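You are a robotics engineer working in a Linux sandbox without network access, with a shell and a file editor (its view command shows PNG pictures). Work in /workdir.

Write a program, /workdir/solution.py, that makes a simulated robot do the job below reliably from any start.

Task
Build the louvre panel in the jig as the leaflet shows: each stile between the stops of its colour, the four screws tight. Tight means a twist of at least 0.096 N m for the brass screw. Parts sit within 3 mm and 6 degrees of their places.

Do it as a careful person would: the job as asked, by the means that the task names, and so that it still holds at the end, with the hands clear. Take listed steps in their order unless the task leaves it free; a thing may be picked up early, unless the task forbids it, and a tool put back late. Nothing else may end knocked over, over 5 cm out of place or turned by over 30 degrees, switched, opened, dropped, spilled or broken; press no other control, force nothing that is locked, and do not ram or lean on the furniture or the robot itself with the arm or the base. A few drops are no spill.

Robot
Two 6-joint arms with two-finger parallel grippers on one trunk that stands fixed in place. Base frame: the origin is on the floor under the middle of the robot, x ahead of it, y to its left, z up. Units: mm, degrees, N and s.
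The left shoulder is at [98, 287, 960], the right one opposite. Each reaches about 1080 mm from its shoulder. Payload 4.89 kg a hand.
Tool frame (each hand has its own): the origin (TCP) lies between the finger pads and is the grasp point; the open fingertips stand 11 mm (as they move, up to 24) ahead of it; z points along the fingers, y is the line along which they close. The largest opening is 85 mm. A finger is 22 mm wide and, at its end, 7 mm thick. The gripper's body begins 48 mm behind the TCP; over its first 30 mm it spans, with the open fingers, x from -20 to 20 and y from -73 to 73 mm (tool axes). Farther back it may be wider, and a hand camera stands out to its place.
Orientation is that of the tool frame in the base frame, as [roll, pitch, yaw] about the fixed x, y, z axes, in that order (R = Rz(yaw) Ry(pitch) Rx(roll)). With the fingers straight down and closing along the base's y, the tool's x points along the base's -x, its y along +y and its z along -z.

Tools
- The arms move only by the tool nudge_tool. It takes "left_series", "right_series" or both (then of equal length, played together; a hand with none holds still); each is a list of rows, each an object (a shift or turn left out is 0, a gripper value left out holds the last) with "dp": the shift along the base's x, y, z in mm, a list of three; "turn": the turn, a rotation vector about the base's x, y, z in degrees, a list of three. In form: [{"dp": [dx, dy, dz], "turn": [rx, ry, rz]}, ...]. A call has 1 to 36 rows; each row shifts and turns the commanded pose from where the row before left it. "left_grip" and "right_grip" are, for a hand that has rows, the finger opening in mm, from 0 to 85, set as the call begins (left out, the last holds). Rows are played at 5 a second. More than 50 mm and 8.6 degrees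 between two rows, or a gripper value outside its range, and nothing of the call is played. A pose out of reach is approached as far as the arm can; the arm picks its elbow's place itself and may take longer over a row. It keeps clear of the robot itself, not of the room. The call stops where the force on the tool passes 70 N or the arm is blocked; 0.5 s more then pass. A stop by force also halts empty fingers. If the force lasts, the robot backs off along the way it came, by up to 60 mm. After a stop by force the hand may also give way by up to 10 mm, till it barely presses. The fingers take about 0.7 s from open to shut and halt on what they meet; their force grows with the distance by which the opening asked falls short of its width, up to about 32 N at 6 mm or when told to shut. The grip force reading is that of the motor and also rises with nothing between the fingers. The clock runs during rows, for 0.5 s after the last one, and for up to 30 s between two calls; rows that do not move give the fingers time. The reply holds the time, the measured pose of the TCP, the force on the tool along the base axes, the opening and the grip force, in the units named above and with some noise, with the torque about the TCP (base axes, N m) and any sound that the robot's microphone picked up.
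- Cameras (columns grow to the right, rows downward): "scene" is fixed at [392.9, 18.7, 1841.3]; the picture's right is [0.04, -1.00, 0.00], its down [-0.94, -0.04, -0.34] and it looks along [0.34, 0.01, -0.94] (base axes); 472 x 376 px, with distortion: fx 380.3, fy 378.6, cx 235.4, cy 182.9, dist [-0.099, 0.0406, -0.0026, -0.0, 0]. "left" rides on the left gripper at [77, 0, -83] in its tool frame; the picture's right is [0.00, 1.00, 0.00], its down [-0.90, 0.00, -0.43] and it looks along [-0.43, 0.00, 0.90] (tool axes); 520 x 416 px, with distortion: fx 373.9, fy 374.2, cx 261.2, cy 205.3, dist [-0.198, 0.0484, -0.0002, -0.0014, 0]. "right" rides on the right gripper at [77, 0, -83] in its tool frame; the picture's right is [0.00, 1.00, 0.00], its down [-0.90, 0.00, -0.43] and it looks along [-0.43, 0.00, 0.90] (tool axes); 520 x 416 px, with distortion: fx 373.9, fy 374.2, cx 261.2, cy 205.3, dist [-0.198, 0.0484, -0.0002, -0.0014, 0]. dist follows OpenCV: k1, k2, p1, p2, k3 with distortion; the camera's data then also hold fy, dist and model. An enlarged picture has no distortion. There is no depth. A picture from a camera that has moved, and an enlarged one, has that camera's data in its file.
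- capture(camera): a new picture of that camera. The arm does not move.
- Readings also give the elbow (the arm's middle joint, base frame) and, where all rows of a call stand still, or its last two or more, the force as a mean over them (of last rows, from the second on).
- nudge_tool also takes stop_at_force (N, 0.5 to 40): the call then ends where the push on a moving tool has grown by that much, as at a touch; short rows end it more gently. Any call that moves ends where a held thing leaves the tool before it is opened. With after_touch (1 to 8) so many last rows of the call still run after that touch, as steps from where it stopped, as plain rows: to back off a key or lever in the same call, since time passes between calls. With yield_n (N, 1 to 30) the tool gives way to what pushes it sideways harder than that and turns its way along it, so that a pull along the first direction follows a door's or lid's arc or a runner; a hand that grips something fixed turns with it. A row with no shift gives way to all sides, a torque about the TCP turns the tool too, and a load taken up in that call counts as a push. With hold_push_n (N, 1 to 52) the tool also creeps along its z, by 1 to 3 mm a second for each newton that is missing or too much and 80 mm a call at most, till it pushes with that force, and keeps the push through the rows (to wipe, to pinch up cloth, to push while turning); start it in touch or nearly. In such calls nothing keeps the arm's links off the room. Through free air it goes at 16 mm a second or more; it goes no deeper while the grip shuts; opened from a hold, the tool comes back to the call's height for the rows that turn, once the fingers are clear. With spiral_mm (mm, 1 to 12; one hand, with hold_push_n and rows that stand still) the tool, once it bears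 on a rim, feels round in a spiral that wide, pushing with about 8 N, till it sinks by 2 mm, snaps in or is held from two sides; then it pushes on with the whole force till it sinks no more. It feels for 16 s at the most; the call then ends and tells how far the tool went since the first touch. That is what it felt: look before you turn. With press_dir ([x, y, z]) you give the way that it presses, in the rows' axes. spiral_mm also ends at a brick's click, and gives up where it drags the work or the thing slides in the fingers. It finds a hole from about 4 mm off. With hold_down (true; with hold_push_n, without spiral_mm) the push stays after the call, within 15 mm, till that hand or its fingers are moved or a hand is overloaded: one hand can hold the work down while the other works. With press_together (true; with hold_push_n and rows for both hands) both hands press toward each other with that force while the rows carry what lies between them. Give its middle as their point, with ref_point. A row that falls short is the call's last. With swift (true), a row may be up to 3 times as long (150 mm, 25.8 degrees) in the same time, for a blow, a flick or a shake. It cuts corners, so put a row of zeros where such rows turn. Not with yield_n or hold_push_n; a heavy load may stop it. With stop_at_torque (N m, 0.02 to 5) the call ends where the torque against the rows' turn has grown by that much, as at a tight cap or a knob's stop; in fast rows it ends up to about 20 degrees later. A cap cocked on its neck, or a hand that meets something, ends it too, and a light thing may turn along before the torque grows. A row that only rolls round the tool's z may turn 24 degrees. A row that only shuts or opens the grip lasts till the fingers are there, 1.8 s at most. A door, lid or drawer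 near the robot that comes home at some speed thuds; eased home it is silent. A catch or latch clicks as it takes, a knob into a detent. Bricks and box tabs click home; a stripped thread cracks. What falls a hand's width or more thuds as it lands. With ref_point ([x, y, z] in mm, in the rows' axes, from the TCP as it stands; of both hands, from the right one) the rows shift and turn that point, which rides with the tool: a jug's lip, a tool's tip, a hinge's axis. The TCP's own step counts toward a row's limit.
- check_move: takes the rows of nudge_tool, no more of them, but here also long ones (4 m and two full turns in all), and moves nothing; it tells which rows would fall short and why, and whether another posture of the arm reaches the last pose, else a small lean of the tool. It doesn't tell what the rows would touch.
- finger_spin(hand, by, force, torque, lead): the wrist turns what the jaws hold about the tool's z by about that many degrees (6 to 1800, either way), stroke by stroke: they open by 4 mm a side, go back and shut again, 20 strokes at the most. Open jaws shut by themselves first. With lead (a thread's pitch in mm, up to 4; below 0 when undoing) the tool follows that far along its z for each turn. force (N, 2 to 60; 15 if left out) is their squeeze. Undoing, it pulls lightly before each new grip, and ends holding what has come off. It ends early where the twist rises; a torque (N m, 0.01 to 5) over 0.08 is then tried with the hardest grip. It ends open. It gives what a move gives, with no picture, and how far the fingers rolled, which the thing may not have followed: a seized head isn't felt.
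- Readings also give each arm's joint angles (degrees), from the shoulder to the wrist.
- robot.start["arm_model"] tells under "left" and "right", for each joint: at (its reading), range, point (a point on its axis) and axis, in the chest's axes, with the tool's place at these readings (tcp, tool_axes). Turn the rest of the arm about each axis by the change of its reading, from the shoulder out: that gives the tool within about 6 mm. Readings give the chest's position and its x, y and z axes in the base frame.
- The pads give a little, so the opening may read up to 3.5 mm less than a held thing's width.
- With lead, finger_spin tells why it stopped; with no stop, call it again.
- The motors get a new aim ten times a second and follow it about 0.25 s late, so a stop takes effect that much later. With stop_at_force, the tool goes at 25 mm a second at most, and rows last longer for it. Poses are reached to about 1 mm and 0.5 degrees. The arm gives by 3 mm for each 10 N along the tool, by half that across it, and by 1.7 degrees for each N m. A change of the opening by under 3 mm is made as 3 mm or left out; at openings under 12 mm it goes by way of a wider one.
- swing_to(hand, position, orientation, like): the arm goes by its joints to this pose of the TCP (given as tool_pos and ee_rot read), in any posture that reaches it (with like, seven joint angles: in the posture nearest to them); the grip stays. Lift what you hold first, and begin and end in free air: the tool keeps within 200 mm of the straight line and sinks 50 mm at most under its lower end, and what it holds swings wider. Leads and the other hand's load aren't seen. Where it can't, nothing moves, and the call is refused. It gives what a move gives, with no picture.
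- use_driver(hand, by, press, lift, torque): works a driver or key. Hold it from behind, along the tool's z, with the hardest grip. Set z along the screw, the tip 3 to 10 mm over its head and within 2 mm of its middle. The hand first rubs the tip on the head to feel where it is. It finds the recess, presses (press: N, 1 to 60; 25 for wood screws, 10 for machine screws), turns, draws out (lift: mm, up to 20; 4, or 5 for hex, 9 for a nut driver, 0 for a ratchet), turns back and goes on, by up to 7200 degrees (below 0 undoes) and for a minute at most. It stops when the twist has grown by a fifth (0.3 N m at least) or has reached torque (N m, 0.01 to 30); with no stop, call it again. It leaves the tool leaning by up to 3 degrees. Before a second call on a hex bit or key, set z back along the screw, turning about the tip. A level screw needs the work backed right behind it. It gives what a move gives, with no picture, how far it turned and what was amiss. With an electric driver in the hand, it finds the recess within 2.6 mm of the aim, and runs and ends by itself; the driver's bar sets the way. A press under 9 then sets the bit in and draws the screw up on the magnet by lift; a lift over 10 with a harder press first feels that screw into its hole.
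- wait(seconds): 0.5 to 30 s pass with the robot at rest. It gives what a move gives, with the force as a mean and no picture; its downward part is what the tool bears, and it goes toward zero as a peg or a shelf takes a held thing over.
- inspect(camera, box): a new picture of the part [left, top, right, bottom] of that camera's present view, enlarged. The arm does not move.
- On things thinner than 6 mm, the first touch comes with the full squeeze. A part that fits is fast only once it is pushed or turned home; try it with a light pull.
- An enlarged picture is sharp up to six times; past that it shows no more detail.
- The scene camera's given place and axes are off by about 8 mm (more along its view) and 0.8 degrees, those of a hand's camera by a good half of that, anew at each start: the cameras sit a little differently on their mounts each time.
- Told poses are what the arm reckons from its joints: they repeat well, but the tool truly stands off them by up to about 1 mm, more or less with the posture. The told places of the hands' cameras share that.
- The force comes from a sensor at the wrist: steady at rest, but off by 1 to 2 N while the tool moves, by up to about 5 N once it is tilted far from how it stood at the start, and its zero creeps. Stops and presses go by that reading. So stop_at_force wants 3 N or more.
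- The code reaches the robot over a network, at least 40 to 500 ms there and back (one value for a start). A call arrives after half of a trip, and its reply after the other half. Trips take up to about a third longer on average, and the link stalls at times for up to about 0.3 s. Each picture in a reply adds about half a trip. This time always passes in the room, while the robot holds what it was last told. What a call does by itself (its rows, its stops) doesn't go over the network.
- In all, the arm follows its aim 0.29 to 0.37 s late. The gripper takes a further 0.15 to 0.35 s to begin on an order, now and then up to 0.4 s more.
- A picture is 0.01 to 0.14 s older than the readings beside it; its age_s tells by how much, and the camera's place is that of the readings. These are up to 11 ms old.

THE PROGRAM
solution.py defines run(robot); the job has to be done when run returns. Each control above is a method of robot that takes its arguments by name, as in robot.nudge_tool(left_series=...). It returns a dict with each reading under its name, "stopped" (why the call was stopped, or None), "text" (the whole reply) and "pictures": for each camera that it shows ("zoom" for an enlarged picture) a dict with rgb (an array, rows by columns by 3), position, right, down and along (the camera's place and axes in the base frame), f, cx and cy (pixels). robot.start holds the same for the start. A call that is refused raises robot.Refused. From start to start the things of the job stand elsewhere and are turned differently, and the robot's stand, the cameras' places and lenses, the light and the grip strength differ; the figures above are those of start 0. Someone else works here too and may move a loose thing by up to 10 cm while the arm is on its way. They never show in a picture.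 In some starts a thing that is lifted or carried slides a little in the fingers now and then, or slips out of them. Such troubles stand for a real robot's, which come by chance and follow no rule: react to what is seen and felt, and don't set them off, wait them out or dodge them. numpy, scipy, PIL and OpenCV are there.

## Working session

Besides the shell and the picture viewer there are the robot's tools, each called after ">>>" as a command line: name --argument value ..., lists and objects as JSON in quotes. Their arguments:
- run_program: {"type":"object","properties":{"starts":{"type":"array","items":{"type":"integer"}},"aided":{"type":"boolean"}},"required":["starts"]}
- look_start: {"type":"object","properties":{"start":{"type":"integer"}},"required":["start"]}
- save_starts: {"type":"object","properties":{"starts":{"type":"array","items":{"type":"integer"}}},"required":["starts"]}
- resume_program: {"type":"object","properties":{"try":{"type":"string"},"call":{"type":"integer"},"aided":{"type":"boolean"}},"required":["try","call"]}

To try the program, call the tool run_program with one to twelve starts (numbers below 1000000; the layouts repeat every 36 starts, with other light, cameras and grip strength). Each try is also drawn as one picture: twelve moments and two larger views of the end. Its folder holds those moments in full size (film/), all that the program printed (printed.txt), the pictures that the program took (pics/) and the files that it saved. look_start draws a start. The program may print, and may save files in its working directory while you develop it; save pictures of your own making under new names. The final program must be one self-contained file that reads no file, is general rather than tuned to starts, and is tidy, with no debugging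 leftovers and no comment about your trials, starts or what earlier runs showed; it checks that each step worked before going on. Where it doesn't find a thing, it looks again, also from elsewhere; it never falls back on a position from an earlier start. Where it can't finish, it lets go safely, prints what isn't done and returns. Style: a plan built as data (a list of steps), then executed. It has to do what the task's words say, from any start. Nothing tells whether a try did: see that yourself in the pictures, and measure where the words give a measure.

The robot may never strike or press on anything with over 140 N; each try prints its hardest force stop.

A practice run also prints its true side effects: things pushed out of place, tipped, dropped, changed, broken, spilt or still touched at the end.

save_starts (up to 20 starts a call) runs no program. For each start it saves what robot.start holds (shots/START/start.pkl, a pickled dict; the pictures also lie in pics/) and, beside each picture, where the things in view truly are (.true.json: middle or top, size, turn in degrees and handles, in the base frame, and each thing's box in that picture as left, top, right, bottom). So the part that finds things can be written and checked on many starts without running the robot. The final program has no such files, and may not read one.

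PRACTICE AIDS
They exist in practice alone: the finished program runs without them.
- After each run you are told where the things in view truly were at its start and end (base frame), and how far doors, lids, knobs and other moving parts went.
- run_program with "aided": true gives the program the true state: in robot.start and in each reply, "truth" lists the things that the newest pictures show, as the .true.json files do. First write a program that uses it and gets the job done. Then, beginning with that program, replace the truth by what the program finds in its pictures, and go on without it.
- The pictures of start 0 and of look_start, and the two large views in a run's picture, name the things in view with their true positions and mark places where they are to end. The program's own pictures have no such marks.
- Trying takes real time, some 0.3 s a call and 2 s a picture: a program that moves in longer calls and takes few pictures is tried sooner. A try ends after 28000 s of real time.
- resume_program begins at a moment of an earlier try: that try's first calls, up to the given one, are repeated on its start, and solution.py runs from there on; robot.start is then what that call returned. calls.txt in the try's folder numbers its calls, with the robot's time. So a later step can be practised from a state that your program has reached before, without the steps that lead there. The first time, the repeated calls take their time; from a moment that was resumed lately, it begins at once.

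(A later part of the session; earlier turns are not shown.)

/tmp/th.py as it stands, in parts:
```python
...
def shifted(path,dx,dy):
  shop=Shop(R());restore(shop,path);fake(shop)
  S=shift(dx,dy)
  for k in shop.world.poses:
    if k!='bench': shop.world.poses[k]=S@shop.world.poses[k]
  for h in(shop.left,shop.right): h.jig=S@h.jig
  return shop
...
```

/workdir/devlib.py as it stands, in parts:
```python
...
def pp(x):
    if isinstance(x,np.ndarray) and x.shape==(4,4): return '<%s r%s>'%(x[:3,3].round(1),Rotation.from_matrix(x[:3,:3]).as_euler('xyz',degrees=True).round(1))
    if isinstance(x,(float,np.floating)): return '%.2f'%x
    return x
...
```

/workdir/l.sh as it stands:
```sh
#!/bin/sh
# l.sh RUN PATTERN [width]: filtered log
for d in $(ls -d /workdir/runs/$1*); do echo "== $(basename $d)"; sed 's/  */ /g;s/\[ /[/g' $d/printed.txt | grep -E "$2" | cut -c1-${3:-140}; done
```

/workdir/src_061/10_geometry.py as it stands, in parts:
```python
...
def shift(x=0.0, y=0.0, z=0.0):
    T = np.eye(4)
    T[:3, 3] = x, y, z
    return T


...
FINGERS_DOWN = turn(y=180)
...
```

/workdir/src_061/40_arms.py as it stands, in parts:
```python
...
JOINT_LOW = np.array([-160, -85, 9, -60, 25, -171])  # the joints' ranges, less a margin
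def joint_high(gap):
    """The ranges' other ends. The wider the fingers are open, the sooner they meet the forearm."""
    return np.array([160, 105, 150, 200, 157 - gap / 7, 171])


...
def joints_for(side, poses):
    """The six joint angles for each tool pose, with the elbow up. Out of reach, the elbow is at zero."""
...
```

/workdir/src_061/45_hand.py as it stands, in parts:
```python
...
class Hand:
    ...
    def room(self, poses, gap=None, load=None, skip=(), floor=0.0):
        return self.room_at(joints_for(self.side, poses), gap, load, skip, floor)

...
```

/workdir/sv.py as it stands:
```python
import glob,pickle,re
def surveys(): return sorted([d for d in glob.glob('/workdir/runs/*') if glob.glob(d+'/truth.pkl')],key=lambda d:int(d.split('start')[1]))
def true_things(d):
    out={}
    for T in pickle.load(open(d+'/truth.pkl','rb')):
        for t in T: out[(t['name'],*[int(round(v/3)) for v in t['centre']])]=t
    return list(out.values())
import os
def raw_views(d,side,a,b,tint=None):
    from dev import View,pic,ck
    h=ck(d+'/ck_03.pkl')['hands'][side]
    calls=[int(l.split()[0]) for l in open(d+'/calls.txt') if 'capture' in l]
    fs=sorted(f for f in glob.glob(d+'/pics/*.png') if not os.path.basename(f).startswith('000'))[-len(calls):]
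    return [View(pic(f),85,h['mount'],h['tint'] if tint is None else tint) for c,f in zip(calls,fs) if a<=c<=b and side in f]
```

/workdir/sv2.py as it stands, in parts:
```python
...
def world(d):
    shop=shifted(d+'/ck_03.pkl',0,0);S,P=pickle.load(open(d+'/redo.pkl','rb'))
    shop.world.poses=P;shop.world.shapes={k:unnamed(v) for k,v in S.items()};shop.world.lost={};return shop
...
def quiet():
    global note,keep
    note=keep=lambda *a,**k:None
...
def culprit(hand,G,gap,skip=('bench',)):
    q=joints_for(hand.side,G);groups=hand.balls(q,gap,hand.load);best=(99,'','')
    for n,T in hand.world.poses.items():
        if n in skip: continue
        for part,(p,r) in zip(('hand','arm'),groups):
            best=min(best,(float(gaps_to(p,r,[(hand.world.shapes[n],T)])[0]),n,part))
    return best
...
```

```bash
cd /workdir && ./l.sh 061_start309 '.' 170 | tail -42; cat sv2.py | head -80
```

```text
== 061_start309
[21 35] calibrated right <[2.8 -1.5 -4. ] r[0.1 1. -0.3]> <[827.2 -100.1 752. ] r[0. 0. -0.]> 0.93
[39 68] calibrated left <[3.5 2.4 -3. ] r[0.3 -0.1 -0.4]> <[827.6 -100.9 752. ] r[0. 0. -0.1]> 0.91
[46 86] leaflet 0.97 <[1084.1 -114.9 740. ] r[0. 0. 18.]>
[47 88] DONE 0 find the jig tries 0 cpu 5.55
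[57 102] found driver <[831.8 400.3 966.2] r[0.4 -0.2 12. ]>
[57 102] tool block 0.88 <[790.7 393.2 740. ] r[0. 0. 11.8]>
[57 102] found slat 1 <[774.5 178. 766.9] r[0.5 -0. 172.3]>
[57 102] found slat 2 <[778.6 210.9 766.9] r[-3.1 -0.1 172.3]>
[57 102] found slat 3 <[770.4 144.5 766.7] r[5.2 -0.1 172.2]>
[57 102] found slat 4 <[787.4 273.4 766.8] r[-0.5 -0. 172.2]>
[57 102] found slat 5 <[766.7 115.7 766.4] r[-3.5 0. 172.3]>
[57 102] found slat 6 <[783.1 241.6 766.8] r[-0.1 -0. 172.2]>
[57 102] found comb <[776.9 193.8 740. ] r[-0. -0. 82.3]>
[57 102] found screw block <[929.6 200.1 740. ] r[-0. 0. 93.4]>
[58 107] DONE 1 find the slats, screws and tools tries 0 cpu 9.01
clear the jig: no free way for the left hand
[59 107] TROUBLE clear the jig no free way for the left hand None None
clear the jig: no free way for the left hand
[62 110] TROUBLE clear the jig no free way for the left hand None None
clear the jig: no free way for the left hand
[65 112] TROUBLE clear the jig no free way for the left hand None None
clear the jig: no free way for the left hand
[68 115] TROUBLE clear the jig no free way for the left hand None None
clear the jig: no free way for the left hand
[71 118] TROUBLE clear the jig no free way for the left hand None None
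clear the jig: no free way for the left hand
[74 121] TROUBLE clear the jig no free way for the left hand None None
[74 121] FAILED 2 clear the jig
 
exec(open('/workdir/th.py').read().split('import copy')[0])
import json
from PIL import Image
from sv import surveys,true_things
def pic(path):
    j=json.load(open(path[:-4]+'.json'));j['rgb']=np.array(Image.open(path).convert('RGB'));return j
def replay(d,quiet=True):
    "redo the survey's vision on its saved pictures; returns the shop and the views by call number"
    global note,keep
    keep=lambda *a,**k:None
    if quiet: note=lambda *a:None
    shop=shifted(d+'/ck_01.pkl',0,0)
    calls=[int(l.split()[0]) for l in open(d+'/calls.txt') if 'capture' in l]
    fs=sorted(f for f in glob.glob(d+'/pics/*.png') if not os.path.basename(f).startswith('000'))[-len(calls):]
    V={}
    for h,first in((shop.right,len(calls)-21),(shop.left,len(calls)-16)):
        h.tint=tint_from(View(pic(fs[first]),85,h.mount,np.ones(3)),h.jig)
        V.update({k-len(calls)+22:View(pic(f),85,h.mount,h.tint) for k,f in enumerate(fs) if h.side in f})
    queue=[V[k] for k in range(13,19)]
    for h in(shop.left,shop.right): h.look_at=lambda *a,**k:queue.pop(0)
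    shop.survey_supplies();shop.survey_woodwork()
    for h in(shop.left,shop.right): del h.look_at
    return shop,V
NEED=WOODWORK+SLATS+['comb','screw block','driver','tool block']
def check(d):
    shop,V=replay(d);P=shop.world.poses;tt=true_things(d);bad=[]
    pickle.dump(({k:named(v) for k,v in shop.world.shapes.items()},P),open(d+'/redo.pkl','wb'))
    for k in NEED:
        if k not in P: bad.append(k);continue
        key={'driver':'electric cross screwdriver','comb':'slat comb','slat':'louvre slat'}.get(k.split()[0],k)
        ts=[t for t in tt if t['name']==key]
        if len(ts)>=(6 if 'louvre' in key else 1):
            t=min(ts,key=lambda t:np.hypot(*(P[k][:2,3]-t['centre'][:2])));e=np.hypot(*(P[k][:2,3]-t['centre'][:2]));a=(yaw_of(P[k])-t['yaw']+90)%180-90
            if e>4 or(abs(a)>3 and 'louvre' not in key): bad.append((k,round(e),round(a)))
    return d[-2:],bad
def world(d):
    shop=shifted(d+'/ck_03.pkl',0,0);S,P=pickle.load(open(d+'/redo.pkl','rb'))
    shop.world.poses=P;shop.world.shapes={k:unnamed(v) for k,v in S.items()};shop.world.lost={};return shop
def pmap(f,items):
    import multiprocessing as mp
    with mp.get_context('fork').Pool(min(8,os.cpu_count())) as p: return p.map(f,items,1)
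def built(d):
    "fake shop with the panel built"
    shop=world(d);W=shop.world;j=shop.right.jig
    for n in SLATS: W.drop(n)
    for n,s,T in(('red stile',STILE['red'],flat(-90,0,18,-90)),('blue stile',STILE['blue'],flat(90,0,18,90)),('rail 1',RAIL,flat(0,120,18,0)),('rail 2',RAIL,flat(0,-120,18,0)),('bead 1',BEAD,flat(90,0,40,90)),('bead 2',BEAD,flat(-90,0,40,-90))): W.put(n,s,j@T)
    for n,y in zip(SLATS,range(80,-81,-32)): W.put(n,SLAT,j@shift(0,y,19)@turn(x=45))
    shop.seated=set(WOODWORK+SLATS);shop.park(shop.right);shop.park(shop.left)
    return shop
def quiet():
    global note,keep
    note=keep=lambda *a,**k:None
def by(n): return [d for d in surveys() if d.endswith('start%d'%n)][0]
def culprit(hand,G,gap,skip=('bench',)):
    q=joints_for(hand.side,G);groups=hand.balls(q,gap,hand.load);best=(99,'','')
    for n,T in hand.world.poses.items():
        if n in skip: continue
        for part,(p,r) in zip(('hand','arm'),groups):
            best=min(best,(float(gaps_to(p,r,[(hand.world.shapes[n],T)])[0]),n,part))
    return best
import re
def P(p,r):
    T=shift(*p);T[:3,:3]=Rotation.from_euler('xyz',r,degrees=True).as_matrix();return T
def at_call(run,n,side):
    "(pose, gap) of a hand after the last nudge up to call n"
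    l=[l for l in open(glob.glob('/workdir/runs/%s*'%run)[0]+'/replies.txt') if int(l[1:l.index(']')])<=n][-1]
    g=lambda k:eval(re.search(side+'_'+k+r': (\[.*?\]|[\d.]+)',l).group(1))
    return P(g('tool_pos'),g('ee_rot')),g('finger_gap')
```

```bash
cd /workdir && cat src/55_woodwork.py
```

```text
# ---------------------------------------------------------------- picking up and setting down

def grasp_pose(width, low, offset, tilt, flip):
    """The tool's pose in a part's frame: across its y, leaning along it, the pads' lowest corner at height low."""
    lean = np.radians(tilt)
    anchor = shift(offset, 0, low + 8 * np.cos(lean) + 11 * abs(np.sin(lean)))
    return anchor @ turn(z=flip) @ turn(y=-tilt) @ FINGERS_DOWN @ shift(z=8 - fingertip(width))


def bar_grasps(shape, T, depths, offsets, tilts, lean=0):
    """(cost, width, grasp) options across a bar that lies at this pose; the first depths and offsets are liked best."""
    R = upright(T)
    _, width, height = np.abs(shape.size @ R[:3, :3]).round()
    depths = [height - 0.9, height - 3] if height < 12 else depths
    return [(abs(tilt - lean) / 8 + abs(abs(offset) - abs(offsets[0])) / 12 + 2.5 * rank, width,
             R @ turn(z=flip) @ grasp_pose(width, height / 2 - depth, offset, tilt, 0))
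            for rank, depth in enumerate(depths) for flip in (0, 180) for tilt in tilts for offset in offsets]


def choose_grasp(hand, name, options, seats, rise=60.0, T=None, limit=NO_WAY):
    """Of (cost, width, grasp) options, the best one where the part is, or at T, and at some seat: (width, opening, grasp)."""
    best, T = (limit, None), hand.world.poses[name] if T is None else T
    skip, floor = (name,), T[2, 3] - 2 if kind_of(name).shape is SCREW else 0.0
    for width in sorted({option[1] for option in options}):
        costs, _, grasps = (np.array(part) for part in zip(*[option for option in options if option[1] == width]))
        if len(seats):
            costs = costs + np.min([hand.price(seat @ grasps, width + 4, skip, rise, floor) for seat in seats], 0)
        costs = costs + hand.world.qualms(T @ grasps)
        for spare, extra in ((10, 0.0), (5, 1.5)):
            total = costs + extra + hand.price(T @ grasps, width + spare, skip, rise, floor)
            if total.min() < best[0]:
                best = total.min(), (width, width + spare, grasps[total.argmin()])
    note("grasp", name, best[0], *(best[1] or ()))  # dev
    return best[1]


def way_out(tool):
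    """The steepest way up between the pads of a tool at this pose."""
    across = tool[:3, 1]
    return unit((0, 0, 1.001) - across * across[2])


def between_pads(measured, grasp):
    """A load's pose in the tool frame: as measured, but square and midway between the pads."""
    (x, _, z), (_, pitch, _) = difference(inverse(grasp), measured)
    return moved(inverse(grasp), (x, 0, z), (0, pitch, 0))


def take(hand, name, choice, slack, rise=60.0, touch=False):
    """Grips a thing as chosen, after a last look from above, and lifts it.

    With touch, the thing is small: the fingers feel for the bench first, and it may turn between them."""
    if choice is None:
        raise Trouble(f"there is no way to grip the {name}")
    world, (width, opening, grasp) = hand.world, choice
    up = way_out(world.poses[name] @ grasp)
    world.snags.append(world.poses[name] @ grasp)
    hand.travel(moved(world.poses[name] @ grasp, rise * up), opening)
    view = hand.look()
    keep("hover " + name, view, T=world.poses[name])  # dev
    if not world.refit(name, [view], slack):
        raise Trouble(f"the {name} does not show where it was")
    goal = world.poses[name] @ grasp
    hand.settle(moved(goal, np.round(rise * up)))
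    if not hand.slide((4 * touch - rise) * up, 6.0) and touch:
        hand.slide((0, 0, -7), 3.0, 1.0)
    if distance(hand.pose, goal)[0] < 3.2:
        hand.grip(0)
    note("gripped", hand.gap, hand.force, np.r_[difference(goal, hand.pose)])  # dev
    if not (3.0 if touch else width - 3.5) < hand.gap < width + 3.5:
        hand.grip(max(opening, hand.gap + 5))
        hand.line(moved(hand.aim, rise * up), 15)
        raise Trouble(f"the fingers did not close on the {name}")
    hand.held, hand.load = name, (world.shapes[name], between_pads(inverse(hand.pose) @ world.poses[name], grasp))
    world.drop(name)
    world.lost.pop(name, None)
    world.snags.pop()
    if hand.line(above(hand.aim, 15), 5) or hand.line(above(hand.aim, rise - 15), 15):
        raise Trouble(f"the {name} did not come up")


def fit_slid(hand, tool, views, slack):
    """The fit of a hand's load, with its tool at this pose. If need be, it is sought further down between the pads."""
    shape, held = hand.load
    best = Fit(shape, tool @ held, views, slack)
    if min(best.share, best.support) < 0.7:
        pinch, enough = tool @ shift(z=fingertip(hand.gap) - 5), best.share + best.support + 0.25
        for sag, swing in itertools.product(np.arange(5) * slack[2], (0, -8, 8, -16, 16)):
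            T = moved(pinch, -sag * way_out(tool), swing * tool[:3, 1]) @ inverse(pinch) @ tool @ held
            fit = Fit(shape, T, views, slack)
            if fit.share + fit.support > enough:
                best, enough = fit, fit.share + fit.support + 0.05
    return best


def check_load(hand, view, slack):
    """Brings the load's pose in the fingers up to date from a view of the hand's own camera."""
    shape, held = hand.load
    fit = fit_slid(hand, view.tool, [view], slack)
    keep("load " + hand.held, view, T=fit.pose)  # dev
    note("load", hand.gap, fit.share, fit.support, np.r_[difference(view.tool @ held, fit.pose)])  # dev
    if fit.share < 0.5:
        raise Trouble(f"the {hand.held} has shifted in the fingers")
    hand.load = shape, inverse(view.tool) @ fit.pose
    view.blinds[1] = shape, fit.pose


def best_seat(hand, seats, rise=60.0):
    """The number of the seat that the hand reaches best with its load."""
    prices = hand.price(np.array(seats) @ inverse(hand.load[1]), hand.gap + 4, rise=rise)
    if prices.min() >= NO_WAY:
        raise Trouble(f"the {hand.held} cannot be brought to its place as it is held")
    return prices.argmin()


def lower(hand, goal, mouth):
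    """Lowers the load to the goal's height, most gently between the two heights of mouth. Tells how far short it stays.

    A part that is caught at one end turns in the fingers at a light push, so a twist ends the descent too."""
    stages = (mouth[0], 6.0, 3.0), (mouth[1], 3.5, 0.5), (5, 6.0, 3.0), (-4, 6.0, 1.0)
    idle, before, short = hand.torque, np.inf, hand.pose[2, 3] - goal[2, 3]
    while 1.0 < short < before - 1.2 and np.linalg.norm(hand.torque - idle) < 0.25:
        height, force, step = next(stage for stage in stages if short > stage[0] + 2)
        met = hand.slide((0, 0, height - short), force, step)
        before, short = short, hand.pose[2, 3] - goal[2, 3]
        note("down", met, hand.force, hand.torque - idle, np.r_[difference(goal, hand.pose)])  # dev
    return short


def leave(hand, rise=60.0):
    """Lets go of the load where it stands, and draws the fingers off it."""
    shape, held = hand.load
    hand.world.put(hand.held, shape, hand.pose @ held)
    hand.release(hand.gap + 6)
    hand.line(moved(hand.aim, rise * way_out(hand.aim)), 15)


def set_down(hand, rests):
    """Sets the load down gently at the first of these poses that it can be brought to."""
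    hand.travel_to_any(shift(z=60) @ np.array(rests[:6]) @ inverse(hand.load[1]))
    if not hand.slide((0, 0, -52), 4.0):
        hand.slide((0, 0, -14), 3.0, 1.0)
    note("set down", hand.held, hand.force, hand.pose @ hand.load[1])  # dev
    leave(hand)


def pass_on(giver, width, grasp):
    """The other hand takes the giver's load with this grasp, and the giver draws back."""
    taker, (shape, held) = giver.other, giver.load
    T = giver.pose @ held
    goal = T @ grasp
    taker.travel(goal @ shift(z=-36), width + 15)
    taker.settle(goal @ shift(z=-36))
    if not taker.slide(goal[:3, 3] - taker.pose[:3, 3], 4.0):
        taker.settle(goal)
        taker.grip(0)
    note("taken over", taker.gap, taker.force, taker.torque, np.r_[difference(goal, taker.pose)])  # dev
    if abs(taker.gap - width) > 3:
        taker.grip(width + 15)
        taker.line(taker.aim @ shift(z=-36))
        raise Trouble(f"the {taker.side} hand did not get the {giver.held}")
    taker.held, taker.load = giver.held, (shape, between_pads(inverse(taker.pose) @ T, grasp))
    giver.release(round(giver.gap) + 15)
    giver.line(giver.aim @ shift(z=-60), 20)


# ---------------------------------------------------------------- stiles, rails and beads

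GRIP_SLACK = (1.5, 3, 1, 0.3, 0.3, 1)
LOAD_SLACK = (6, 0.4, 5, 0.4, 6, 0.4)
SEARCH = [(0, 0), (-1, 0), (1, 0), (0, 1), (0, -1), (0, 0), (-2, 0), (2, 0)]  # the shifts tried where a part does not go in
WIDE_SEARCH = [*SEARCH, (1, 1), (-1, -1), (1, -1), (-1, 1), (0, 2), (0, -2)]


def woodwork_grasps(shape, T, depths=(25, 18, 12), reach=3):
    offsets = np.array(sorted(range(-reach, reach + 1), key=abs)) * 0.08 * shape.size[0]
    return bar_grasps(shape, T, depths, offsets, range(-40, 41, 8))


def rests_for(shop, shape, T):
    """Poses on free spots for a bar, with the face up that is uppermost at this pose."""
    R = upright(T)
    length, width, height = np.abs(shape.size @ R[:3, :3])
    rests = [spot @ flat(0, 0, height / 2, yaw) @ inverse(R) for spot in shop.free_spots(length, width) for yaw in (0, 180)]
    if not rests:
        raise Trouble("there is no room to lay the part down")
    return np.array(rests)


def push_along(hand, name):
    """With the shut fingertips, pushes a bar that lies close beside something along its length, so that an end comes free."""
    world, options = hand.world, []
    shape, T = world.shapes[name], world.poses[name]
    skin = apply(T, shape.skin)
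    bottom = skin[:, 2].min()
    for way in (T[:3, 0] * (1, 1, 0), T[:3, 0] * (-1, -1, 0)):
        room = gaps_to((skin + 55 * way)[None], np.zeros(len(skin)), world.things(skip=(name,)), bottom + 2)[0]
        x, y, _ = T[:3, 3] - (shape.size[0] / 2 + 25) * way
        for lean, spin in itertools.product(range(-30, 31, 10), range(0, 360, 90)):
            start = flat(x, y, bottom + 3 + abs(lean) / 5, yaw_of(T)) @ turn(y=lean) @ turn(z=spin) @ FINGERS_DOWN @ shift(z=-fingertip(0))
            prices = hand.price(np.array([shift(*far * way) @ start for far in (0, 25, 50, 70)]), 0.0, (name,))
            overhangs = apply(inverse(hand.jig), T[:3, 3] + 55 * way)[0] < -130
            options.append((prices.max() + abs(lean) / 8 + 3 * max(-room, 0) + NO_WAY * overhangs, start, way))
    cost, start, way = min(options, key=lambda option: option[0])
    note("PUSH", cost, start, way)  # dev
    if cost < NO_WAY:
        hand.travel(above(start, 60), 0.0)
        if not hand.slide((0, 0, -60), 4.0):
            hand.slide(70 * way, 8.0)
        hand.line(moved(hand.aim, (0, 0, 60) - 10 * way), 15)


def lay_aside(shop, hand, name, seats=()):
    """Lays a part on a free spot, if possible on one from where it can be brought to one of the seats."""
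    shape = kind_of(name).shape
    T = FINGERS_DOWN @ hand.load[1] if hand.held else shop.world.poses[name]
    rests = rests_for(shop, shape, T)
    if not hand.held:
        choice = choose_grasp(hand, name, woodwork_grasps(shape, T, (18, 12), 5), ())
        if choice is None:
            push_along(hand, name)
        take(hand, name, choice, GRIP_SLACK)
    prices = hand.price(rests @ inverse(hand.load[1]), hand.gap + 6) + np.linspace(0, 3, len(rests))
    rests = rests[np.argsort(prices)[:np.sum(prices < NO_WAY)]]
    if len(seats):
        options = woodwork_grasps(shape, np.eye(4), (18,))
        tried = rests[::max(1, len(rests) // 60)][:40]
        rests = [*itertools.islice((T for T in tried if choose_grasp(hand, name, options, seats, T=T)), 3), *rests]
    set_down(hand, rests)


def turn_over(shop, name):
    """Gives a bar that lies on its side or its back a quarter turn: the left hand takes it by its other faces and lays it down."""
    left, right, world, shape = shop.left, shop.right, shop.world, kind_of(name).shape
    R = upright(world.poses[name])
    options = bar_grasps(shape, world.poses[name], (18, 12), (-25, 25, -35, 35, -15, 15), range(-40, 41, 8))
    take(right, name, choose_grasp(right, name, options, ()), GRIP_SLACK)
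    pinch, width = apply(inverse(right.load[1]), (0, 0, 15))[0], abs(shape.size @ R[:3, 2])
    options = [(right.jig @ flat(-20, 0, 90, yaw) @ inverse(R @ turn(x=roll / 2)),
                R @ turn(x=roll) @ grasp_pose(width, 0, pinch - np.copysign(60, pinch), 0, flip))
               for roll in (-90, 90) if (R @ turn(x=roll))[2, 2] > -0.5 for yaw in range(0, 360, 15) for flip in (0, 180)]
    places, grasps = (np.array(part) for part in zip(*options))
    costs = right.price(places @ inverse(right.load[1]), 70.0) + left.price(places @ grasps, 70.0) + (places @ grasps)[:, 0, 0]
    note("TURN", costs.min(), places[costs.argmin()], grasps[costs.argmin()])  # dev
    right.travel(places[costs.argmin()] @ inverse(right.load[1]))
    check_load(right, right.look(), LOAD_SLACK)
    pass_on(right, width, grasps[costs.argmin()])
    shop.park(right)
    lay_aside(shop, left, name)
    world.lost[name] = world.poses[name]
    shop.park(left)


def pick_woodwork(shop, name, seats):
    hand = shop.right
    for _ in range(5):
        T = shop.locate(hand, name, shop.survey_woodwork)
        if upright(T)[2, 2] < 0.5:
            turn_over(shop, name)
            continue
        choice = choose_grasp(hand, name, woodwork_grasps(kind_of(name).shape, T), seats)
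        if choice is not None:
            return take(hand, name, choice, GRIP_SLACK)
        lay_aside(shop, hand, name, seats)
    raise Trouble(f"the {name} does not come to lie where it can be taken")


def clear_jig(shop):
    """Looks for the woodwork, and moves what lies on the jig to the bench."""
    hand, world = shop.right, shop.world
    if hand.held:
        lay_aside(shop, hand, hand.held)
    overview = shop.survey_woodwork()
    for name in WOODWORK:
        if name not in world.poses:
            shop.hunt(hand, name, overview)
    for name in WOODWORK:
        if np.all(np.abs(apply(inverse(hand.jig) @ world.poses[name], world.shapes[name].skin)[:, :2]) < (118, 150), 1).any():
            shop.locate(hand, name, shop.survey_woodwork)
            lay_aside(shop, hand, name)
    shop.jig_cleared = True


def between_stiles(shop, y, z):
    """The pose midway between the stiles as they lie, at y along the panel and z over the plate."""
    near, far = (apply(shop.world.poses[name], (x, 5, 0))[:2] for name, x in (("red stile", -y), ("blue stile", y)))
    return flat(*(near + far) / 2, PLATE + z, np.degrees(np.arctan2(*(far - near)[::-1])))


def stile_seats(shop, side):
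    return [shop.right.jig @ flat(90 * side, 0, 18, 90 * side)]


def rail_seats(shop, side):
    return [between_stiles(shop, 120 * side, 18) @ turn(z=flip) for flip in (0, 180)]


def bead_seats(shop, side):
    return [shop.world.poses["blue stile" if side > 0 else "red stile"] @ shift(z=22)]


def view_panel(shop, y=0.0, stiles=True):
    """Looks down on the panel at y and, unless told not to, brings the stiles' poses up to date."""
    view = shop.right.look_at(shop.spot(0, y, 30), 300)
    keep("panel", view)  # dev
    for name in sorted(shop.seated & {"red stile", "blue stile"}) if stiles else ():
        shop.world.refit(name, [view], (2, 1, 2, 0.2, 0.2, 0.5))
    return view


def panel_offset(shop, view):
    """How far off its known place the panel shows from here. What the hand holds shows just as far off."""
    world, offsets = shop.world, [(np.inf, np.zeros(3))]
    for name in ("red stile", "blue stile"):
        fit = Fit(world.shapes[name], world.poses[name], [view], (2, 1.5, 2, 0.3, 0.3, 0.2), world.things(skip=(name,)))
        note("offset", name, fit.share, fit.spread, difference(world.poses[name], fit.pose)[0])  # dev
        if fit.share > 0.6:
            offsets.append((fit.spread[0], difference(world.poses[name], fit.pose)[0]))
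    return shift(*min(offsets, key=lambda offset: offset[0])[1])


def snug_down(hand, goal, out, mouth):
    """Lowers a stile or a bead a little inboard, then brings it against the jig's outer stops. Tells how far short it stays."""
    hand.settle(above(moved(goal, -2 * out), hand.pose[2, 3] - goal[2, 3]))
    short = lower(hand, goal, mouth)
    if short > 4.5:
        return short
    hand.line(above(hand.aim, 2), 2)
    hand.slide(5 * out, 3.0, 0.5)
    note("against", hand.force, np.r_[difference(goal, hand.pose)])  # dev
    return lower(hand, goal, mouth)


def miss_of(T, seat, reach):
    """How far a part's two ends, so far from its middle, are off their places."""
    ends = [(-reach, 0, 0), (reach, 0, 0)]
    return apply(T, ends) - apply(seat, ends)


def fit_woodwork(shop, name, seats_of, side):
    hand, world = shop.right, shop.world
    for holder in (hand, shop.left):
        if holder.held:
            shop.park(holder.other)
            lay_aside(shop, holder, name, seats_of(shop, side) if holder is hand else ())
    shop.park(shop.left)
    pick_woodwork(shop, name, seats_of(shop, side))
    way = best_seat(hand, seats_of(shop, side))
    seat = seats_of(shop, side)[way]
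    along, out = seat[:3, 0], -seat[:3, 1]
    for dx, dy in SEARCH:
        hand.travel(above(seat @ inverse(hand.load[1]), 62))
        view = hand.look()
        check_load(hand, view, LOAD_SLACK)
        best_seat(hand, [seat])
        if seats_of is rail_seats:
            goal = panel_offset(shop, view) @ seat @ shift(dx, dy) @ inverse(hand.load[1])
            hand.settle(above(goal, 62))
            short = lower(hand, goal, (39, 28))
        else:
            goal = seat @ shift(1.5 * dx - shop.misses.get(name, 0.0), dy) @ inverse(hand.load[1])
            short = snug_down(hand, goal, out, (46, 38) if seats_of is stile_seats else (11, 4))
        if short < 2.2:
            break
        hand.line(above(hand.aim, 62 - short), 10)
    else:
        raise Trouble(f"the {name} does not go down into its place")
    leave(hand)
    view = view_panel(shop, stiles=seats_of is not bead_seats)
    if not world.refit(name, [view], (4, 3, 2, 0.5, 1, 1.5)):
        raise Trouble(f"the {name} is not to be seen in its place")
    miss = miss_of(world.poses[name], seats_of(shop, side)[way], HOLE_X)
    note("MISS", name, miss.ravel())  # dev
    allowed = 1.5 + 0.15 * shop.tries if seats_of is bead_seats else 2.3
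    if abs(miss.mean(0) @ along) > allowed or np.abs(miss).max() > 2.5:
        shop.misses[name] = shop.misses.get(name, 0.0) + np.clip(0.7 * miss.mean(0) @ along, -1, 1)
        raise Trouble(f"the {name} is not quite in its place")
    shop.seated.add(name)
```

```bash
cd /workdir && ./z.sh <<'E'
quiet()
shop=shifted('runs/061_start309/ck_02.pkl',0,0)
h=shop.left
print(pp(h.pose),pp(h.aim),h.gap, joints_for('left',h.aim), JOINT_LOW, joint_high(85.))
print(culprit(h,h.aim,85.))
print(h.room([h.aim],85.))
goal=shift(520, 400, 1080) @ FINGERS_DOWN
print(h.room([goal],85.),culprit(h,goal,85.))
print(pp(shop.right.pose))
for k,T in shop.world.poses.items(): print(k,pp(T))
E
cat th.py | head -40; tail -8 runs/061_start309/replies.txt | cut -c1-400; cat src/40_arms.py
```

```text
<[ 844.5  364.8 1143.6] r[-179.8    7.5 -139.8]> <[ 844.8  364.  1144.5] r[-180.     7.5 -140. ]> 84.8 [[-4.37 39.56 37.74 83.42 94.37 35.4 ]] [-160  -85    9  -60   25 -171] [160.   105.   150.   200.   144.86 171.  ]
(34.4619140625, 'wall', 'arm')
[34.46]
[-4.53] (-4.5303955078125, 'wall', 'arm')
<[ 520.5 -399.3 1079.8] r[ 179.9    0.  -179.9]>
bench <[0. 0. 0.] r[0. 0. 0.]>
jig <[ 827.2 -100.1  752. ] r[ 0.  0. -0.]>
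wall <[ 830.4 -110.   752. ] r[ 0.   0.  -0.6]>
leaflet <[1084.1 -114.9  740. ] r[ 0. 35. 18.]>
driver <[831.8 400.3 966.2] r[ 0.4 -0.2 12. ]>
tool block <[790.7 393.2 740. ] r[ 0.   0.  11.8]>
hand driver <[748.6 384.4 740. ] r[ 0.   0.  11.8]>
slat 1 <[774.5 178.  766.9] r[  0.5  -0.  172.3]>
slat 2 <[778.6 210.9 766.9] r[ -3.1  -0.1 172.3]>
slat 3 <[770.4 144.5 766.7] r[  5.2  -0.1 172.2]>
slat 4 <[787.4 273.4 766.8] r[ -0.5  -0.  172.2]>
slat 5 <[766.7 115.7 766.4] r[ -3.5   0.  172.3]>
slat 6 <[783.1 241.6 766.8] r[ -0.1  -0.  172.2]>
comb <[776.9 193.8 740. ] r[-0.  -0.  82.3]>
screw block <[929.6 200.1 740. ] r[-0.   0.  93.4]>
import glob,pickle
for f in sorted(glob.glob('/workdir/src/*.py')): exec(compile(open(f).read(),f,'exec'))
exec(open('/workdir/devlib.py').read())
class R:
    start={f'{s}_{k}':v for s in('left','right') for k,v in dict(tool_pos=[500,0,1000],ee_rot=[180,0,180],finger_gap=85,ft_force=[0,0,0],torque=[0,0,0]).items()}
def fake(shop):
    for r in(shop.left,shop.right):
        def play(poses,grip=None,r=r,**k):
            r.aim=r.pose=poses[-1]
            if grip is not None: r.gap=grip
            return False
        r.play=play;r.look=lambda r=r:print('   look',r.side,pp(r.pose),joints_for(r.side,r.pose)[0].round())
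def shifted(path,dx,dy):
  shop=Shop(R());restore(shop,path);fake(shop)
  S=shift(dx,dy)
  for k in shop.world.poses:
    if k!='bench': shop.world.poses[k]=S@shop.world.poses[k]
  for h in(shop.left,shop.right): h.jig=S@h.jig
  return shop
import copy
for dx,dy in((0,0),(50,-150),(50,0),(0,-150)):
  shop=shifted('/workdir/runs/025_start0/ck_19.pkl',dx,dy);L=shop.left;r=shop.right;print('==',dx,dy)
  options = [(abs(lean - 46) / 4, 42.0, turn(z=flip) @ shift(z=-24) @ turn(y=-lean) @ FINGERS_DOWN) for flip in (0, 180) for lean in (42, 46, 50, 54)]
  T=shop.world.poses['driver'];L.look_at(apply(T, (0, 0, -30)), 200, heading("left", T[:3, 3]), 35)
  w,o,g=choose_grasp(L,'driver',options,[above(seat, 2) for seat in driver_seats(shop, SCREWS[0])],50.)
  L.travel(above(T@g,50),o);L.load=DRIVER,inverse(g);L.held='driver';L.gap=42;shop.world.drop('driver');L.line(above(L.aim,36))
  for name in SCREWS:
   try:
    shop.park(r)
    way=best_seat(L,[above(seat,2) for seat in driver_seats(shop,name)],20.)
    L.travel(above(driver_seats(shop,name)[way],16)@inverse(L.load[1]))
    [r.look_at(apply(shop.world.poses[name], (0, 0, 22)), 200, yaw, 50, (0, -15, 15)) for yaw in (25, 95)]
    L.line(above(L.aim,-28));print('   room',r.room([r.pose]))
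    hold_bead(shop,name);r.line(above(r.aim,24));shop.park(r);L.line(above(L.aim,32))
   except Trouble as t: print(t)
  guess=flat(*T[:2,3],810,0);L.look_at(guess[:3, 3], 230, heading("left", guess[:3, 3]), 45);L.travel(above(T@g,85))
[37] {'left_series': 10, 'left_grip': 45.0} | clock: 67.1 ; left_tool_pos: [806.6, 9.8, 923.6] ; left_ee_rot: [-179.8, -5.5, -119.9] ; left_ft_force: [0.3, -0.1, -0.5] ; left_torque: [0.02, 0.04, -0.02] ; left_finger_gap: 44.8 ; left_gripper_force: 0.0 ; left_joint angles: [18.2, 55.6, 0.0, 39.3, 94.0, 84.5, 78.2] ; left_elbow: [391.0, 304.1, 1199.8] ; right_tool_pos: [520.8, -399.2, 1079.4] ; rig
[40] {'left_series': 17, 'left_grip': 85.0} | clock: 73.3 ; left_tool_pos: [519.6, 400.0, 1080.0] ; left_ee_rot: [179.9, 0.0, -179.9] ; left_ft_force: [0.4, -0.4, -0.6] ; left_torque: [0.07, 0.05, 0.0] ; left_finger_gap: 84.8 ; left_gripper_force: 0.0 ; left_joint angles: [-14.4, -6.4, 0.0, 105.3, 99.0, 90.1, -14.3] ; left_elbow: [16.1, 400.9, 1382.0] ; right_tool_pos: [520.7, -399.4, 1079.3] ; ri
[41] {'left_series': 19, 'left_grip': 85.0} | clock: 79.5 ; left_tool_pos: [868.4, 149.4, 1039.3] ; left_ee_rot: [-179.9, 2.3, 179.8] ; left_ft_force: [0.0, 0.0, -0.3] ; left_torque: [0.01, -0.02, 0.0] ; left_finger_gap: 84.8 ; left_gripper_force: 0.1 ; left_joint angles: [9.6, 54.9, 0.0, 24.4, 81.6, 90.3, 9.3] ; left_elbow: [402.0, 354.9, 1204.9] ; right_tool_pos: [520.6, -399.7, 1079.4] ; right_
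[44] {'right_series': 12, 'right_grip': 85.0} | clock: 84.6 ; left_tool_pos: [868.2, 150.3, 1039.8] ; left_ee_rot: [-179.9, 2.3, 179.8] ; left_ft_force: [0.5, -0.1, 0.3] ; left_torque: [0.01, 0.05, -0.01] ; left_finger_gap: 84.8 ; left_gripper_force: 0.0 ; left_joint angles: [9.5, 54.7, 0.0, 24.6, 81.7, 90.3, 9.3] ; left_elbow: [401.0, 356.1, 1205.1] ; right_tool_pos: [868.8, -229.5, 1039.8] ; rig
[48] {'right_series': 12, 'right_grip': 85.0} | clock: 91.0 ; left_tool_pos: [868.3, 150.2, 1039.6] ; left_ee_rot: [-179.9, 2.3, 179.8] ; left_ft_force: [0.0, -0.2, -0.5] ; left_torque: [0.03, 0.01, 0.0] ; left_finger_gap: 84.8 ; left_gripper_force: 0.1 ; left_joint angles: [9.5, 54.8, 0.0, 24.6, 81.7, 90.3, 9.3] ; left_elbow: [401.0, 356.1, 1205.1] ; right_tool_pos: [519.9, -399.4, 1079.7] ; righ
[49] {'left_series': 5, 'left_grip': 85.0} | clock: 92.9 ; left_tool_pos: [783.5, 190.5, 1067.2] ; left_ee_rot: [179.8, -5.3, -179.7] ; left_ft_force: [0.8, -0.7, -0.6] ; left_torque: [0.09, 0.12, -0.03] ; left_finger_gap: 84.8 ; left_gripper_force: 0.0 ; left_joint angles: [7.3, 41.0, 0.0, 43.6, 79.4, 89.5, 7.6] ; left_elbow: [336.0, 378.0, 1280.9] ; right_tool_pos: [520.6, -399.3, 1079.7] ; righ
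[52] {'left_series': 7, 'left_grip': 85.0} | clock: 96.9 ; left_tool_pos: [874.4, 360.3, 1067.2] ; left_ee_rot: [179.8, -5.3, -179.7] ; left_ft_force: [0.0, -0.5, -0.3] ; left_torque: [0.07, 0.01, -0.02] ; left_finger_gap: 84.8 ; left_gripper_force: 0.0 ; left_joint angles: [-5.1, 57.6, 0.0, 13.1, 65.4, 90.6, -4.8] ; left_elbow: [418.0, 444.9, 1188.1] ; right_tool_pos: [520.7, -399.2, 1079.8] ; ri
[55] {'left_series': 8, 'left_grip': 85.0} | clock: 101.0 ; left_tool_pos: [844.4, 364.9, 1144.1] ; left_ee_rot: [-179.8, 7.6, -139.7] ; left_ft_force: [-0.1, -0.6, -0.7] ; left_torque: [0.09, -0.02, -0.01] ; left_finger_gap: 84.8 ; left_gripper_force: 0.1 ; left_joint angles: [-4.5, 39.3, 0.0, 38.3, 83.9, 94.2, 35.5] ; left_elbow: [329.0, 434.2, 1288.9] ; right_tool_pos: [520.4, -399.3, 1079.8] ;


# ---------------------------------------------------------------- reach and clearance

SIDE = {"left": 1, "right": -1}
UPPER_ARM, FOREARM, SIDESTEP, WRIST, HAND = 425.0, 392.0, 134.1, 100.0, 242.1
JOINT_LOW = np.array([-160, -85, 9, -60, 25, -171])  # the joints' ranges, less a margin


def joint_high(gap):
    """The ranges' other ends. The wider the fingers are open, the sooner they meet the forearm."""
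    return np.array([160, 105, 150, 200, 157 - gap / 7, 171])


def shoulder(side):
    return np.array([60.0, 420.0 * SIDE[side], 960.0])


def heading(side, point):
    """The direction in which an arm reaches out to a point."""
    return np.degrees(np.arctan2(*(point[:2] - shoulder(side)[:2])[::-1]))


def joints_for(side, poses):
    """The six joint angles for each tool pose, with the elbow up. Out of reach, the elbow is at zero."""
    m, poses = SIDE[side], np.reshape(poses, (-1, 4, 4))
    z = poses[:, :3, 2]
    wrist = poses[:, :3, 3] - HAND * z - shoulder(side)
    radius = np.maximum(np.hypot(wrist[:, 0], wrist[:, 1]), SIDESTEP)
    bearing = np.arctan2(wrist[:, 1], wrist[:, 0]) + m * np.arcsin(SIDESTEP / radius)
    out, across = arm_plane(bearing)
    axis = np.cross(z, across)
    axis /= np.maximum(np.linalg.norm(axis, axis=1, keepdims=True), 1e-9)
    ahead, up = np.sum((wrist - WRIST * axis) * out, 1), (wrist - WRIST * axis)[:, 2]
    elbow = np.arccos(np.clip((ahead ** 2 + up ** 2 - UPPER_ARM ** 2 - FOREARM ** 2) / (2 * UPPER_ARM * FOREARM), -1, 1))
    lift = np.arctan2(ahead, up) - np.arctan2(FOREARM * np.sin(elbow), UPPER_ARM + FOREARM * np.cos(elbow))
    dip = np.arctan2(-axis[:, 2], np.sum(axis * out, 1))
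    swing = np.pi / 2 + m * np.arcsin(np.clip(np.sum(z * across, 1), -1, 1))
    roll = -m * np.arctan2(np.sum(poses[:, :3, 1] * axis, 1), -np.sum(poses[:, :3, 0] * axis, 1))
    return np.degrees(np.stack([-m * bearing, lift, elbow, lift + elbow - dip, swing, roll], 1))


def sweep_of(change):
    """A measure of how far these changes of the joint angles move the hand."""
    return np.abs(change * [1, 1, 1, 0.5, 0.5, 0.3]).max(-1)


def arm_plane(bearing):
    c, s = np.cos(bearing), np.sin(bearing)
    return np.stack([c, s, 0 * c], 1), np.stack([-s, c, 0 * c], 1)


def arm_at(side, joints):
    """For each set of joint angles, the tool's pose and the middles of balls that cover the arm."""
    m, up = SIDE[side], np.array([0.0, 0.0, 1.0])
    q = np.radians(np.reshape(joints, (-1, 6))).T[:, :, None]
    out, across = arm_plane(-m * q[0, :, 0])
    bend, dip = q[1] + q[2], q[1] + q[2] - q[3]
    elbow = shoulder(side) + UPPER_ARM * (np.sin(q[1]) * out + np.cos(q[1]) * up) - m * 7 * across
    knuckle = elbow + FOREARM * (np.sin(bend) * out + np.cos(bend) * up)
    axis = np.cos(dip) * out - np.sin(dip) * up
    corner = knuckle - m * (SIDESTEP - 7) * across
    wrist = corner + WRIST * axis
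    z = np.sin(q[4]) * np.cross(across, axis) - m * np.cos(q[4]) * across
    x = -np.cos(q[5]) * axis - m * np.sin(q[5]) * np.cross(axis, z)
    poses = np.tile(np.eye(4), (len(z), 1, 1))
    poses[:, :3] = np.stack([x, np.cross(z, x), z, wrist + HAND * z], 2)
    links = [(elbow, knuckle, 17), (knuckle - m * 60 * across, corner, 4), (corner - 20 * axis, wrist, 6)]
    drum = [knuckle + 20 * k * across + (49 if abs(k) == 2 else 46) * (np.cos(a) * out + np.sin(a) * up)
            for k in range(-2, 3) for a in (np.arange(16) + k / 2) * np.pi / 8]
    return poses, np.stack([a + (b - a) * k for a, b, n in links for k in np.linspace(0, 1, n)] + drum, 1)


ARM_RADII = np.r_[62, 60, 55, 48, np.full(12, 42.0), 55, np.full(10, 43.0), np.full(80, 20.0)]


def hand_balls(gap):
    """Balls (x, y, z, radius) that cover the hand at this opening, in the tool frame."""
    tip, half = fingertip(gap), gap / 2
    balls = [(0, 0, z, 44) for z in range(-135, -271, -27)]
    balls += [(28 * np.cos(a), 28 * np.sin(a), -108, 15) for a in np.arange(8) * np.pi / 4]
    balls += [(-45, 0, -95, 19), (-45, 0, -114, 19), (83, 0, -101, 27), (55, 0, -120, 14)]
    for s in (-1, 1):
        balls += [(x, s * (half + 3.75), tip - 3.75 - 7 * k, 3.75) for x in (-7.25, 0, 7.25) for k in range(5)]
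        balls += [(x, s * (half + y), tip - back, 4) for x in (-3, 3) for y, back in ((6, 14), (9, 22), (10, 30))]
        balls += [(x, s * (half + y), tip - 1.5, 1.5) for x in (-9.7, 9.7) for y in (1.3, 5.7)]
        balls += [(0, s * (half + 9), tip - 45, 9)]
        balls += [(x, s * y, z, 8) for x in (-13, 13) for y, z in np.linspace((half + 8, tip - 44.5), (13 + gap / 12, -68), 5)]
        knee, hip = np.array([half + 27, tip - 50]), np.array([53 + 0.14 * gap, -62 - 0.3 * gap])
        balls += [(x, s * y, z, 11) for x in (-5, 5) for y, z in np.linspace(knee, hip, 4)]
        balls += [(0, s * 14, -68, 21), (0, s * 30, -80, 21)]
    return np.array(balls, float)


def gaps_to(points, radii, things, floor=0.0):
    """For each row of balls, the least gap to those boxes of these (shape, pose) pairs that rise above a floor."""
    least = np.full(len(points), 99.0)
    low, high = points.min(1) - radii.max(), points.max(1) + radii.max()
    for shape, T in things:
        corners = apply(T, list(itertools.product(*zip(shape.low.min(0), shape.high.max(0)))))
        rows = np.all((low < corners.max(0) + 40) & (high > corners.min(0) - 40), 1)
        if rows.any():
            local = apply(inverse(T), points[rows]).astype(np.float32)
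            for middle, half in zip(np.float32(shape.high + shape.low) / 2, np.float32(shape.high - shape.low) / 2):
                if T[2] @ (*middle, 1) + np.abs(T[2, :3]) @ half > floor:
                    beyond = np.abs(local - middle) - half
                    gap = np.linalg.norm(np.maximum(beyond, 0), axis=2) + np.minimum(beyond.max(2), 0) - radii
                    least[rows] = np.minimum(least[rows], gap.min(1))
    return least
```

```bash
cd /workdir; ./l.sh 061_start305 'DONE|TROUBLE|FAILED|SWEEP|SOUND|STANDS|standing|lying|loose|set down' 200 | awk '/DONE 14/{f=1} f' | head -90; grep -iE "screw|side eff" runs/061_start305/*.txt | grep -v printed | grep -v replies | head -20; ls runs/061_start305 | grep -v '^v0' | grep -v '^v1' | head -50
```

```text
[588 1160] DONE 14 lay the near bead tries 0 cpu 44.14
[595 1176] standing [0. 1. 1. 0.]
[614 1207] STANDS screw 1 0.84 0.88 [0.73 -0.85 0.49] 0.35
[615 1208] DONE 15 stand screw 1 in its hole tries 0 cpu 45.48
[621 1222] standing [0. 0.07 1. 0. ]
[641 1254] STANDS screw 2 0.85 0.91 [0.24 -0.49 0.19] 0.15
[642 1255] DONE 16 stand screw 2 in its hole tries 0 cpu 46.37
[648 1264] standing [0. 0.04 0.07 0. ]
[651 1268] loose [2.86 951. 19. 743. ] [2.61 927. 392. 743. ] [1.55 940. 17. 752. ] [1.19 918. 393. 752. ]
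[654 1275] lying [2.95 950. 19. 743. ] [0.72 948. 20. 752. ]
[668 1311] set down screw 3 [0.4 0.5 0.8] <[859. 349.6 743.5] r[-0.7 83. -90.8]>
[673 1320] lying [2.96 860. 350. 743. ] [0.81 863. 357. 752. ]
[688 1348] TROUBLE stand screw 3 in its hole the screw 3 has slipped out of the left hand None None
[694 1356] STANDS screw 3 0.22 0.04 [-0.07 0.26 -0.03] 0.08
[706 1378] lying [2.75 682. 125. 743. ] [1.33 687. 132. 752. ] [1.15 713. 86. 791. ]
[722 1418] TROUBLE stand screw 3 in its hole the screw 3 has slipped out of the left hand None None
[728 1429] STANDS screw 3 0.25 0.00 [-0.44 -0.52 -0. ] 0.19
[740 1450] lying
[743 1454] loose [1.79 780. 162. 765. ] [1.34 769. 163. 774. ] [1.33 754. 149. 765. ] [1.04 740. 267. 765. ]
[746 1458] lying [0.93 739. 142. 765. ] [0.69 745. 145. 774. ]
[749 1462] loose [1.13 777. 153. 774. ] [1.12 783. 164. 765. ]
[752 1466] loose [2.51 927. 391. 743. ] [1.41 789. 173. 766. ] [1.4 758. 162. 765. ] [1.27 737. 153. 765. ]
[755 1471] lying [2.92 927. 391. 743. ] [1.23 914. 404. 743. ] [1.18 934. 382. 744. ]
[769 1510] set down screw 3 [-0.7 0.5 1.9] <[658.7 320.2 743.6] r[0.8 82.7 -74. ]>
[774 1519] lying [2.93 659. 321. 743. ] [0.72 662. 322. 752. ]
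[802 1565] STANDS screw 3 0.91 0.92 [0.47 0.1 0.33] 0.12
[803 1566] DONE 17 stand screw 3 in its hole tries 2 cpu 75.67
[809 1576] loose [0. 778. 52. 755.] [0. 779. 56. 764.] [0. 798. 52. 755.] [0. 799. 56. 764.]
[812 1580] loose
[815 1584] loose [1.78 782. 158. 760. ] [1.36 736. 266. 774. ] [1.27 747. 151. 774. ] [1.26 755. 149. 765. ]
[818 1589] lying [1.04 751. 116. 755. ] [0.88 736. 150. 765. ] [0.84 746. 143. 774. ]
[821 1594] loose [1.41 585. 205. 765. ] [1.11 617. 221. 774. ] [0.97 614. 215. 765. ] [0.94 586. 215. 774. ]
[824 1599] loose
[827 1604] loose [1.72 749. 158. 765. ] [1.62 719. 146. 766. ] [1.27 748. 150. 774. ] [1.27 688. 134. 766. ]
[830 1609] lying [1.18 734. 117. 755. ] [0.99 782. 157. 765. ] [0.98 718. 112. 755. ]
[833 1613] lying [0.87 682. 125. 765. ] [0.83 754. 148. 774. ] [0.82 752. 148. 765. ]
[836 1618] loose [1.94 714. -371. 743. ] [1.8 711. -404. 743. ] [1.7 707. -451. 743. ] [1.6 596. -417. 743. ]
[839 1623] lying [1.46 713. -372. 743. ] [1.26 710. -403. 743. ] [0.77 713. -371. 752. ]
[842 1630] lying
[845 1633] lying
[846 1633] TROUBLE stand screw 4 in its hole no screw is to be seen None None
[852 1645] STANDS screw 4 0.28 0.00 [0.45 -0.92 0.05] 0.31
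[864 1666] standing [0. 0.04 0.07 0. ]
[867 1669] loose
[870 1673] loose
[873 1678] loose [1.75 758. 162. 765. ] [1.73 728. 150. 765. ] [1.68 787. 172. 765. ] [1.68 699. 139. 765. ]
[876 1683] lying [0.9 785. 159. 765. ] [0.59 779. 154. 774. ]
[879 1686] lying [1.09 755. 147. 765. ] [0.8 749. 144. 774. ]
[882 1690] lying
[885 1694] lying [1.04 725. 136. 765. ] [0.88 717. 133. 774. ]
[888 1704] loose [1.19 706. 260. 774. ] [1.15 733. 262. 765. ] [1.15 736. 268. 774. ] [0.95 705. 250. 765. ]
[891 1709] loose
[894 1714] loose [1.05 779. 161. 766. ] [0.99 778. 158. 774. ] [0.03 870. 83. 764. ] [0.01 873. 85. 755. ]
[897 1718] loose [1.43 725. -362. 743. ] [1.11 725. -363. 752. ] [0.09 879. -183. 764. ] [0.05 865. -187. 755. ]
[898 1718] TROUBLE stand screw 4 in its hole no screw is to be seen None None
[904 1727] STANDS screw 4 0.19 0.00 [0.35 -0.16 0.03] 0.11
[916 1748] standing [0. 0.07 0.07 0. ]
[919 1752] loose [1.23 777. 161. 774. ] [1.21 783. 164. 765. ]
[922 1756] loose [1.95 731. 151. 765. ] [1.77 731. 264. 765. ] [1.43 758. 162. 765. ] [1.22 787. 173. 765. ]
[925 1761] lying [1.06 755. 147. 765. ] [0.31 754. 154. 774. ]
[928 1765] lying
[931 1769] loose [1.35 778. 166. 765. ] [1.32 664. 50. 755. ] [1.26 751. 147. 774. ] [1.26 659. 112. 774. ]
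[934 1774] loose [1.73 737. 264. 766. ] [1.25 707. 254. 765. ] [0.98 675. 245. 774. ] [0.95 678. 241. 765. ]
[937 1779] loose [0.02 879. 85. 755. ] [0.02 863. 86. 755. ] [0.01 906. -132. 743. ] [0. 902. -129. 752.]
[940 1784] loose [1.37 666. 51. 755. ] [0.96 655. 41. 764. ] [0.13 888. -52. 755. ] [0.1 876. -185. 755. ]
[943 1790] loose [2.25 672. -110. 755. ] [2.01 920. -429. 743. ] [1.76 659. -167. 755. ] [1.75 673. -129. 755. ]
[946 1799] lying
[949 1803] lying [0.92 666. -145. 800. ] [0.05 673. -152. 791. ]
[952 1806] lying [1.06 673. -154. 791. ] [0.65 670. -145. 800. ]
[956 1825] lying [1.35 592. -490. 752. ] [1.17 589. -491. 744. ]
[959 1828] TROUBLE stand screw 4 in its hole the left hand was held up on its way None None
[966 1857] STANDS screw 4 0.34 0.00 [0.61 -0.19 0.06] 0.21
[978 1878] standing [0. 0.04 0.07 0. ]
[981 1882] loose [1.74 787. 173. 766. ] [1.72 728. 151. 765. ] [1.69 758. 162. 765. ] [1.32 710. 129. 751. ]
[984 1886] lying
[987 1890] lying [0.88 753. 151. 765. ] [0.83 749. 144. 774. ]
[990 1894] lying [1.06 785. 159. 765. ] [0.65 778. 157. 774. ]
[993 1898] loose [1.58 735. 262. 765. ] [1.55 737. 267. 774. ]
[996 1904] loose [2.07 796. 84. 755. ] [1.58 637. 118. 765. ] [1.46 751. 147. 766. ] [1.45 738. 263. 766. ]
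[999 1910] lying [0.95 791. 86. 792. ] [0.83 775. 87. 800. ] [0.6 773. 86. 791. ]
[1002 1916] loose [1.07 739. 263. 766. ] [0.96 733. 269. 774. ] [0.83 927. 314. 758. ] [0.69 916. 322. 767. ]
[1005 1921] loose [0. 806. 52. 755.] [0. 806. 56. 764.] [0. 836. 52. 755.] [0. 835. 56. 764.]
[1008 1926] loose [1.5 720. 141. 765. ] [1.25 673. 114. 765. ] [1.21 751. 153. 765. ] [1.2 778. 166. 765. ]
[1011 1931] loose [1.98 713. -374. 743. ] [1.71 599. -302. 752. ] [1.6 599. -331. 752. ] [1.5 596. -309. 743. ]
[1014 1936] lying [1.48 710. -403. 743. ] [1.39 713. -368. 744. ] [1.35 712. -386. 743. ]
[1017 1943] lying
[1018 1943] TROUBLE stand screw 4 in its hole no screw is to be seen None None
[1024 1955] STANDS screw 4 0.32 0.00 [0.53 -0.25 0.03] 0.17
[1036 1975] standing [0. 0.04 0.07 0. ]
[1039 1978] loose
calls.txt
ck_01.pkl
ck_02.pkl
ck_03.pkl
ck_04.pkl
ck_05.pkl
ck_06.pkl
ck_07.pkl
ck_08.pkl
ck_09.pkl
ck_10.pkl
ck_11.pkl
ck_12.pkl
ck_13.pkl
ck_14.pkl
ck_15.pkl
ck_16.pkl
ck_17.pkl
ck_18.pkl
ck_19.pkl
ck_20.pkl
ck_21.pkl
ck_22.pkl
film
film.png
pics
printed.txt
replies.txt
solution.py
```

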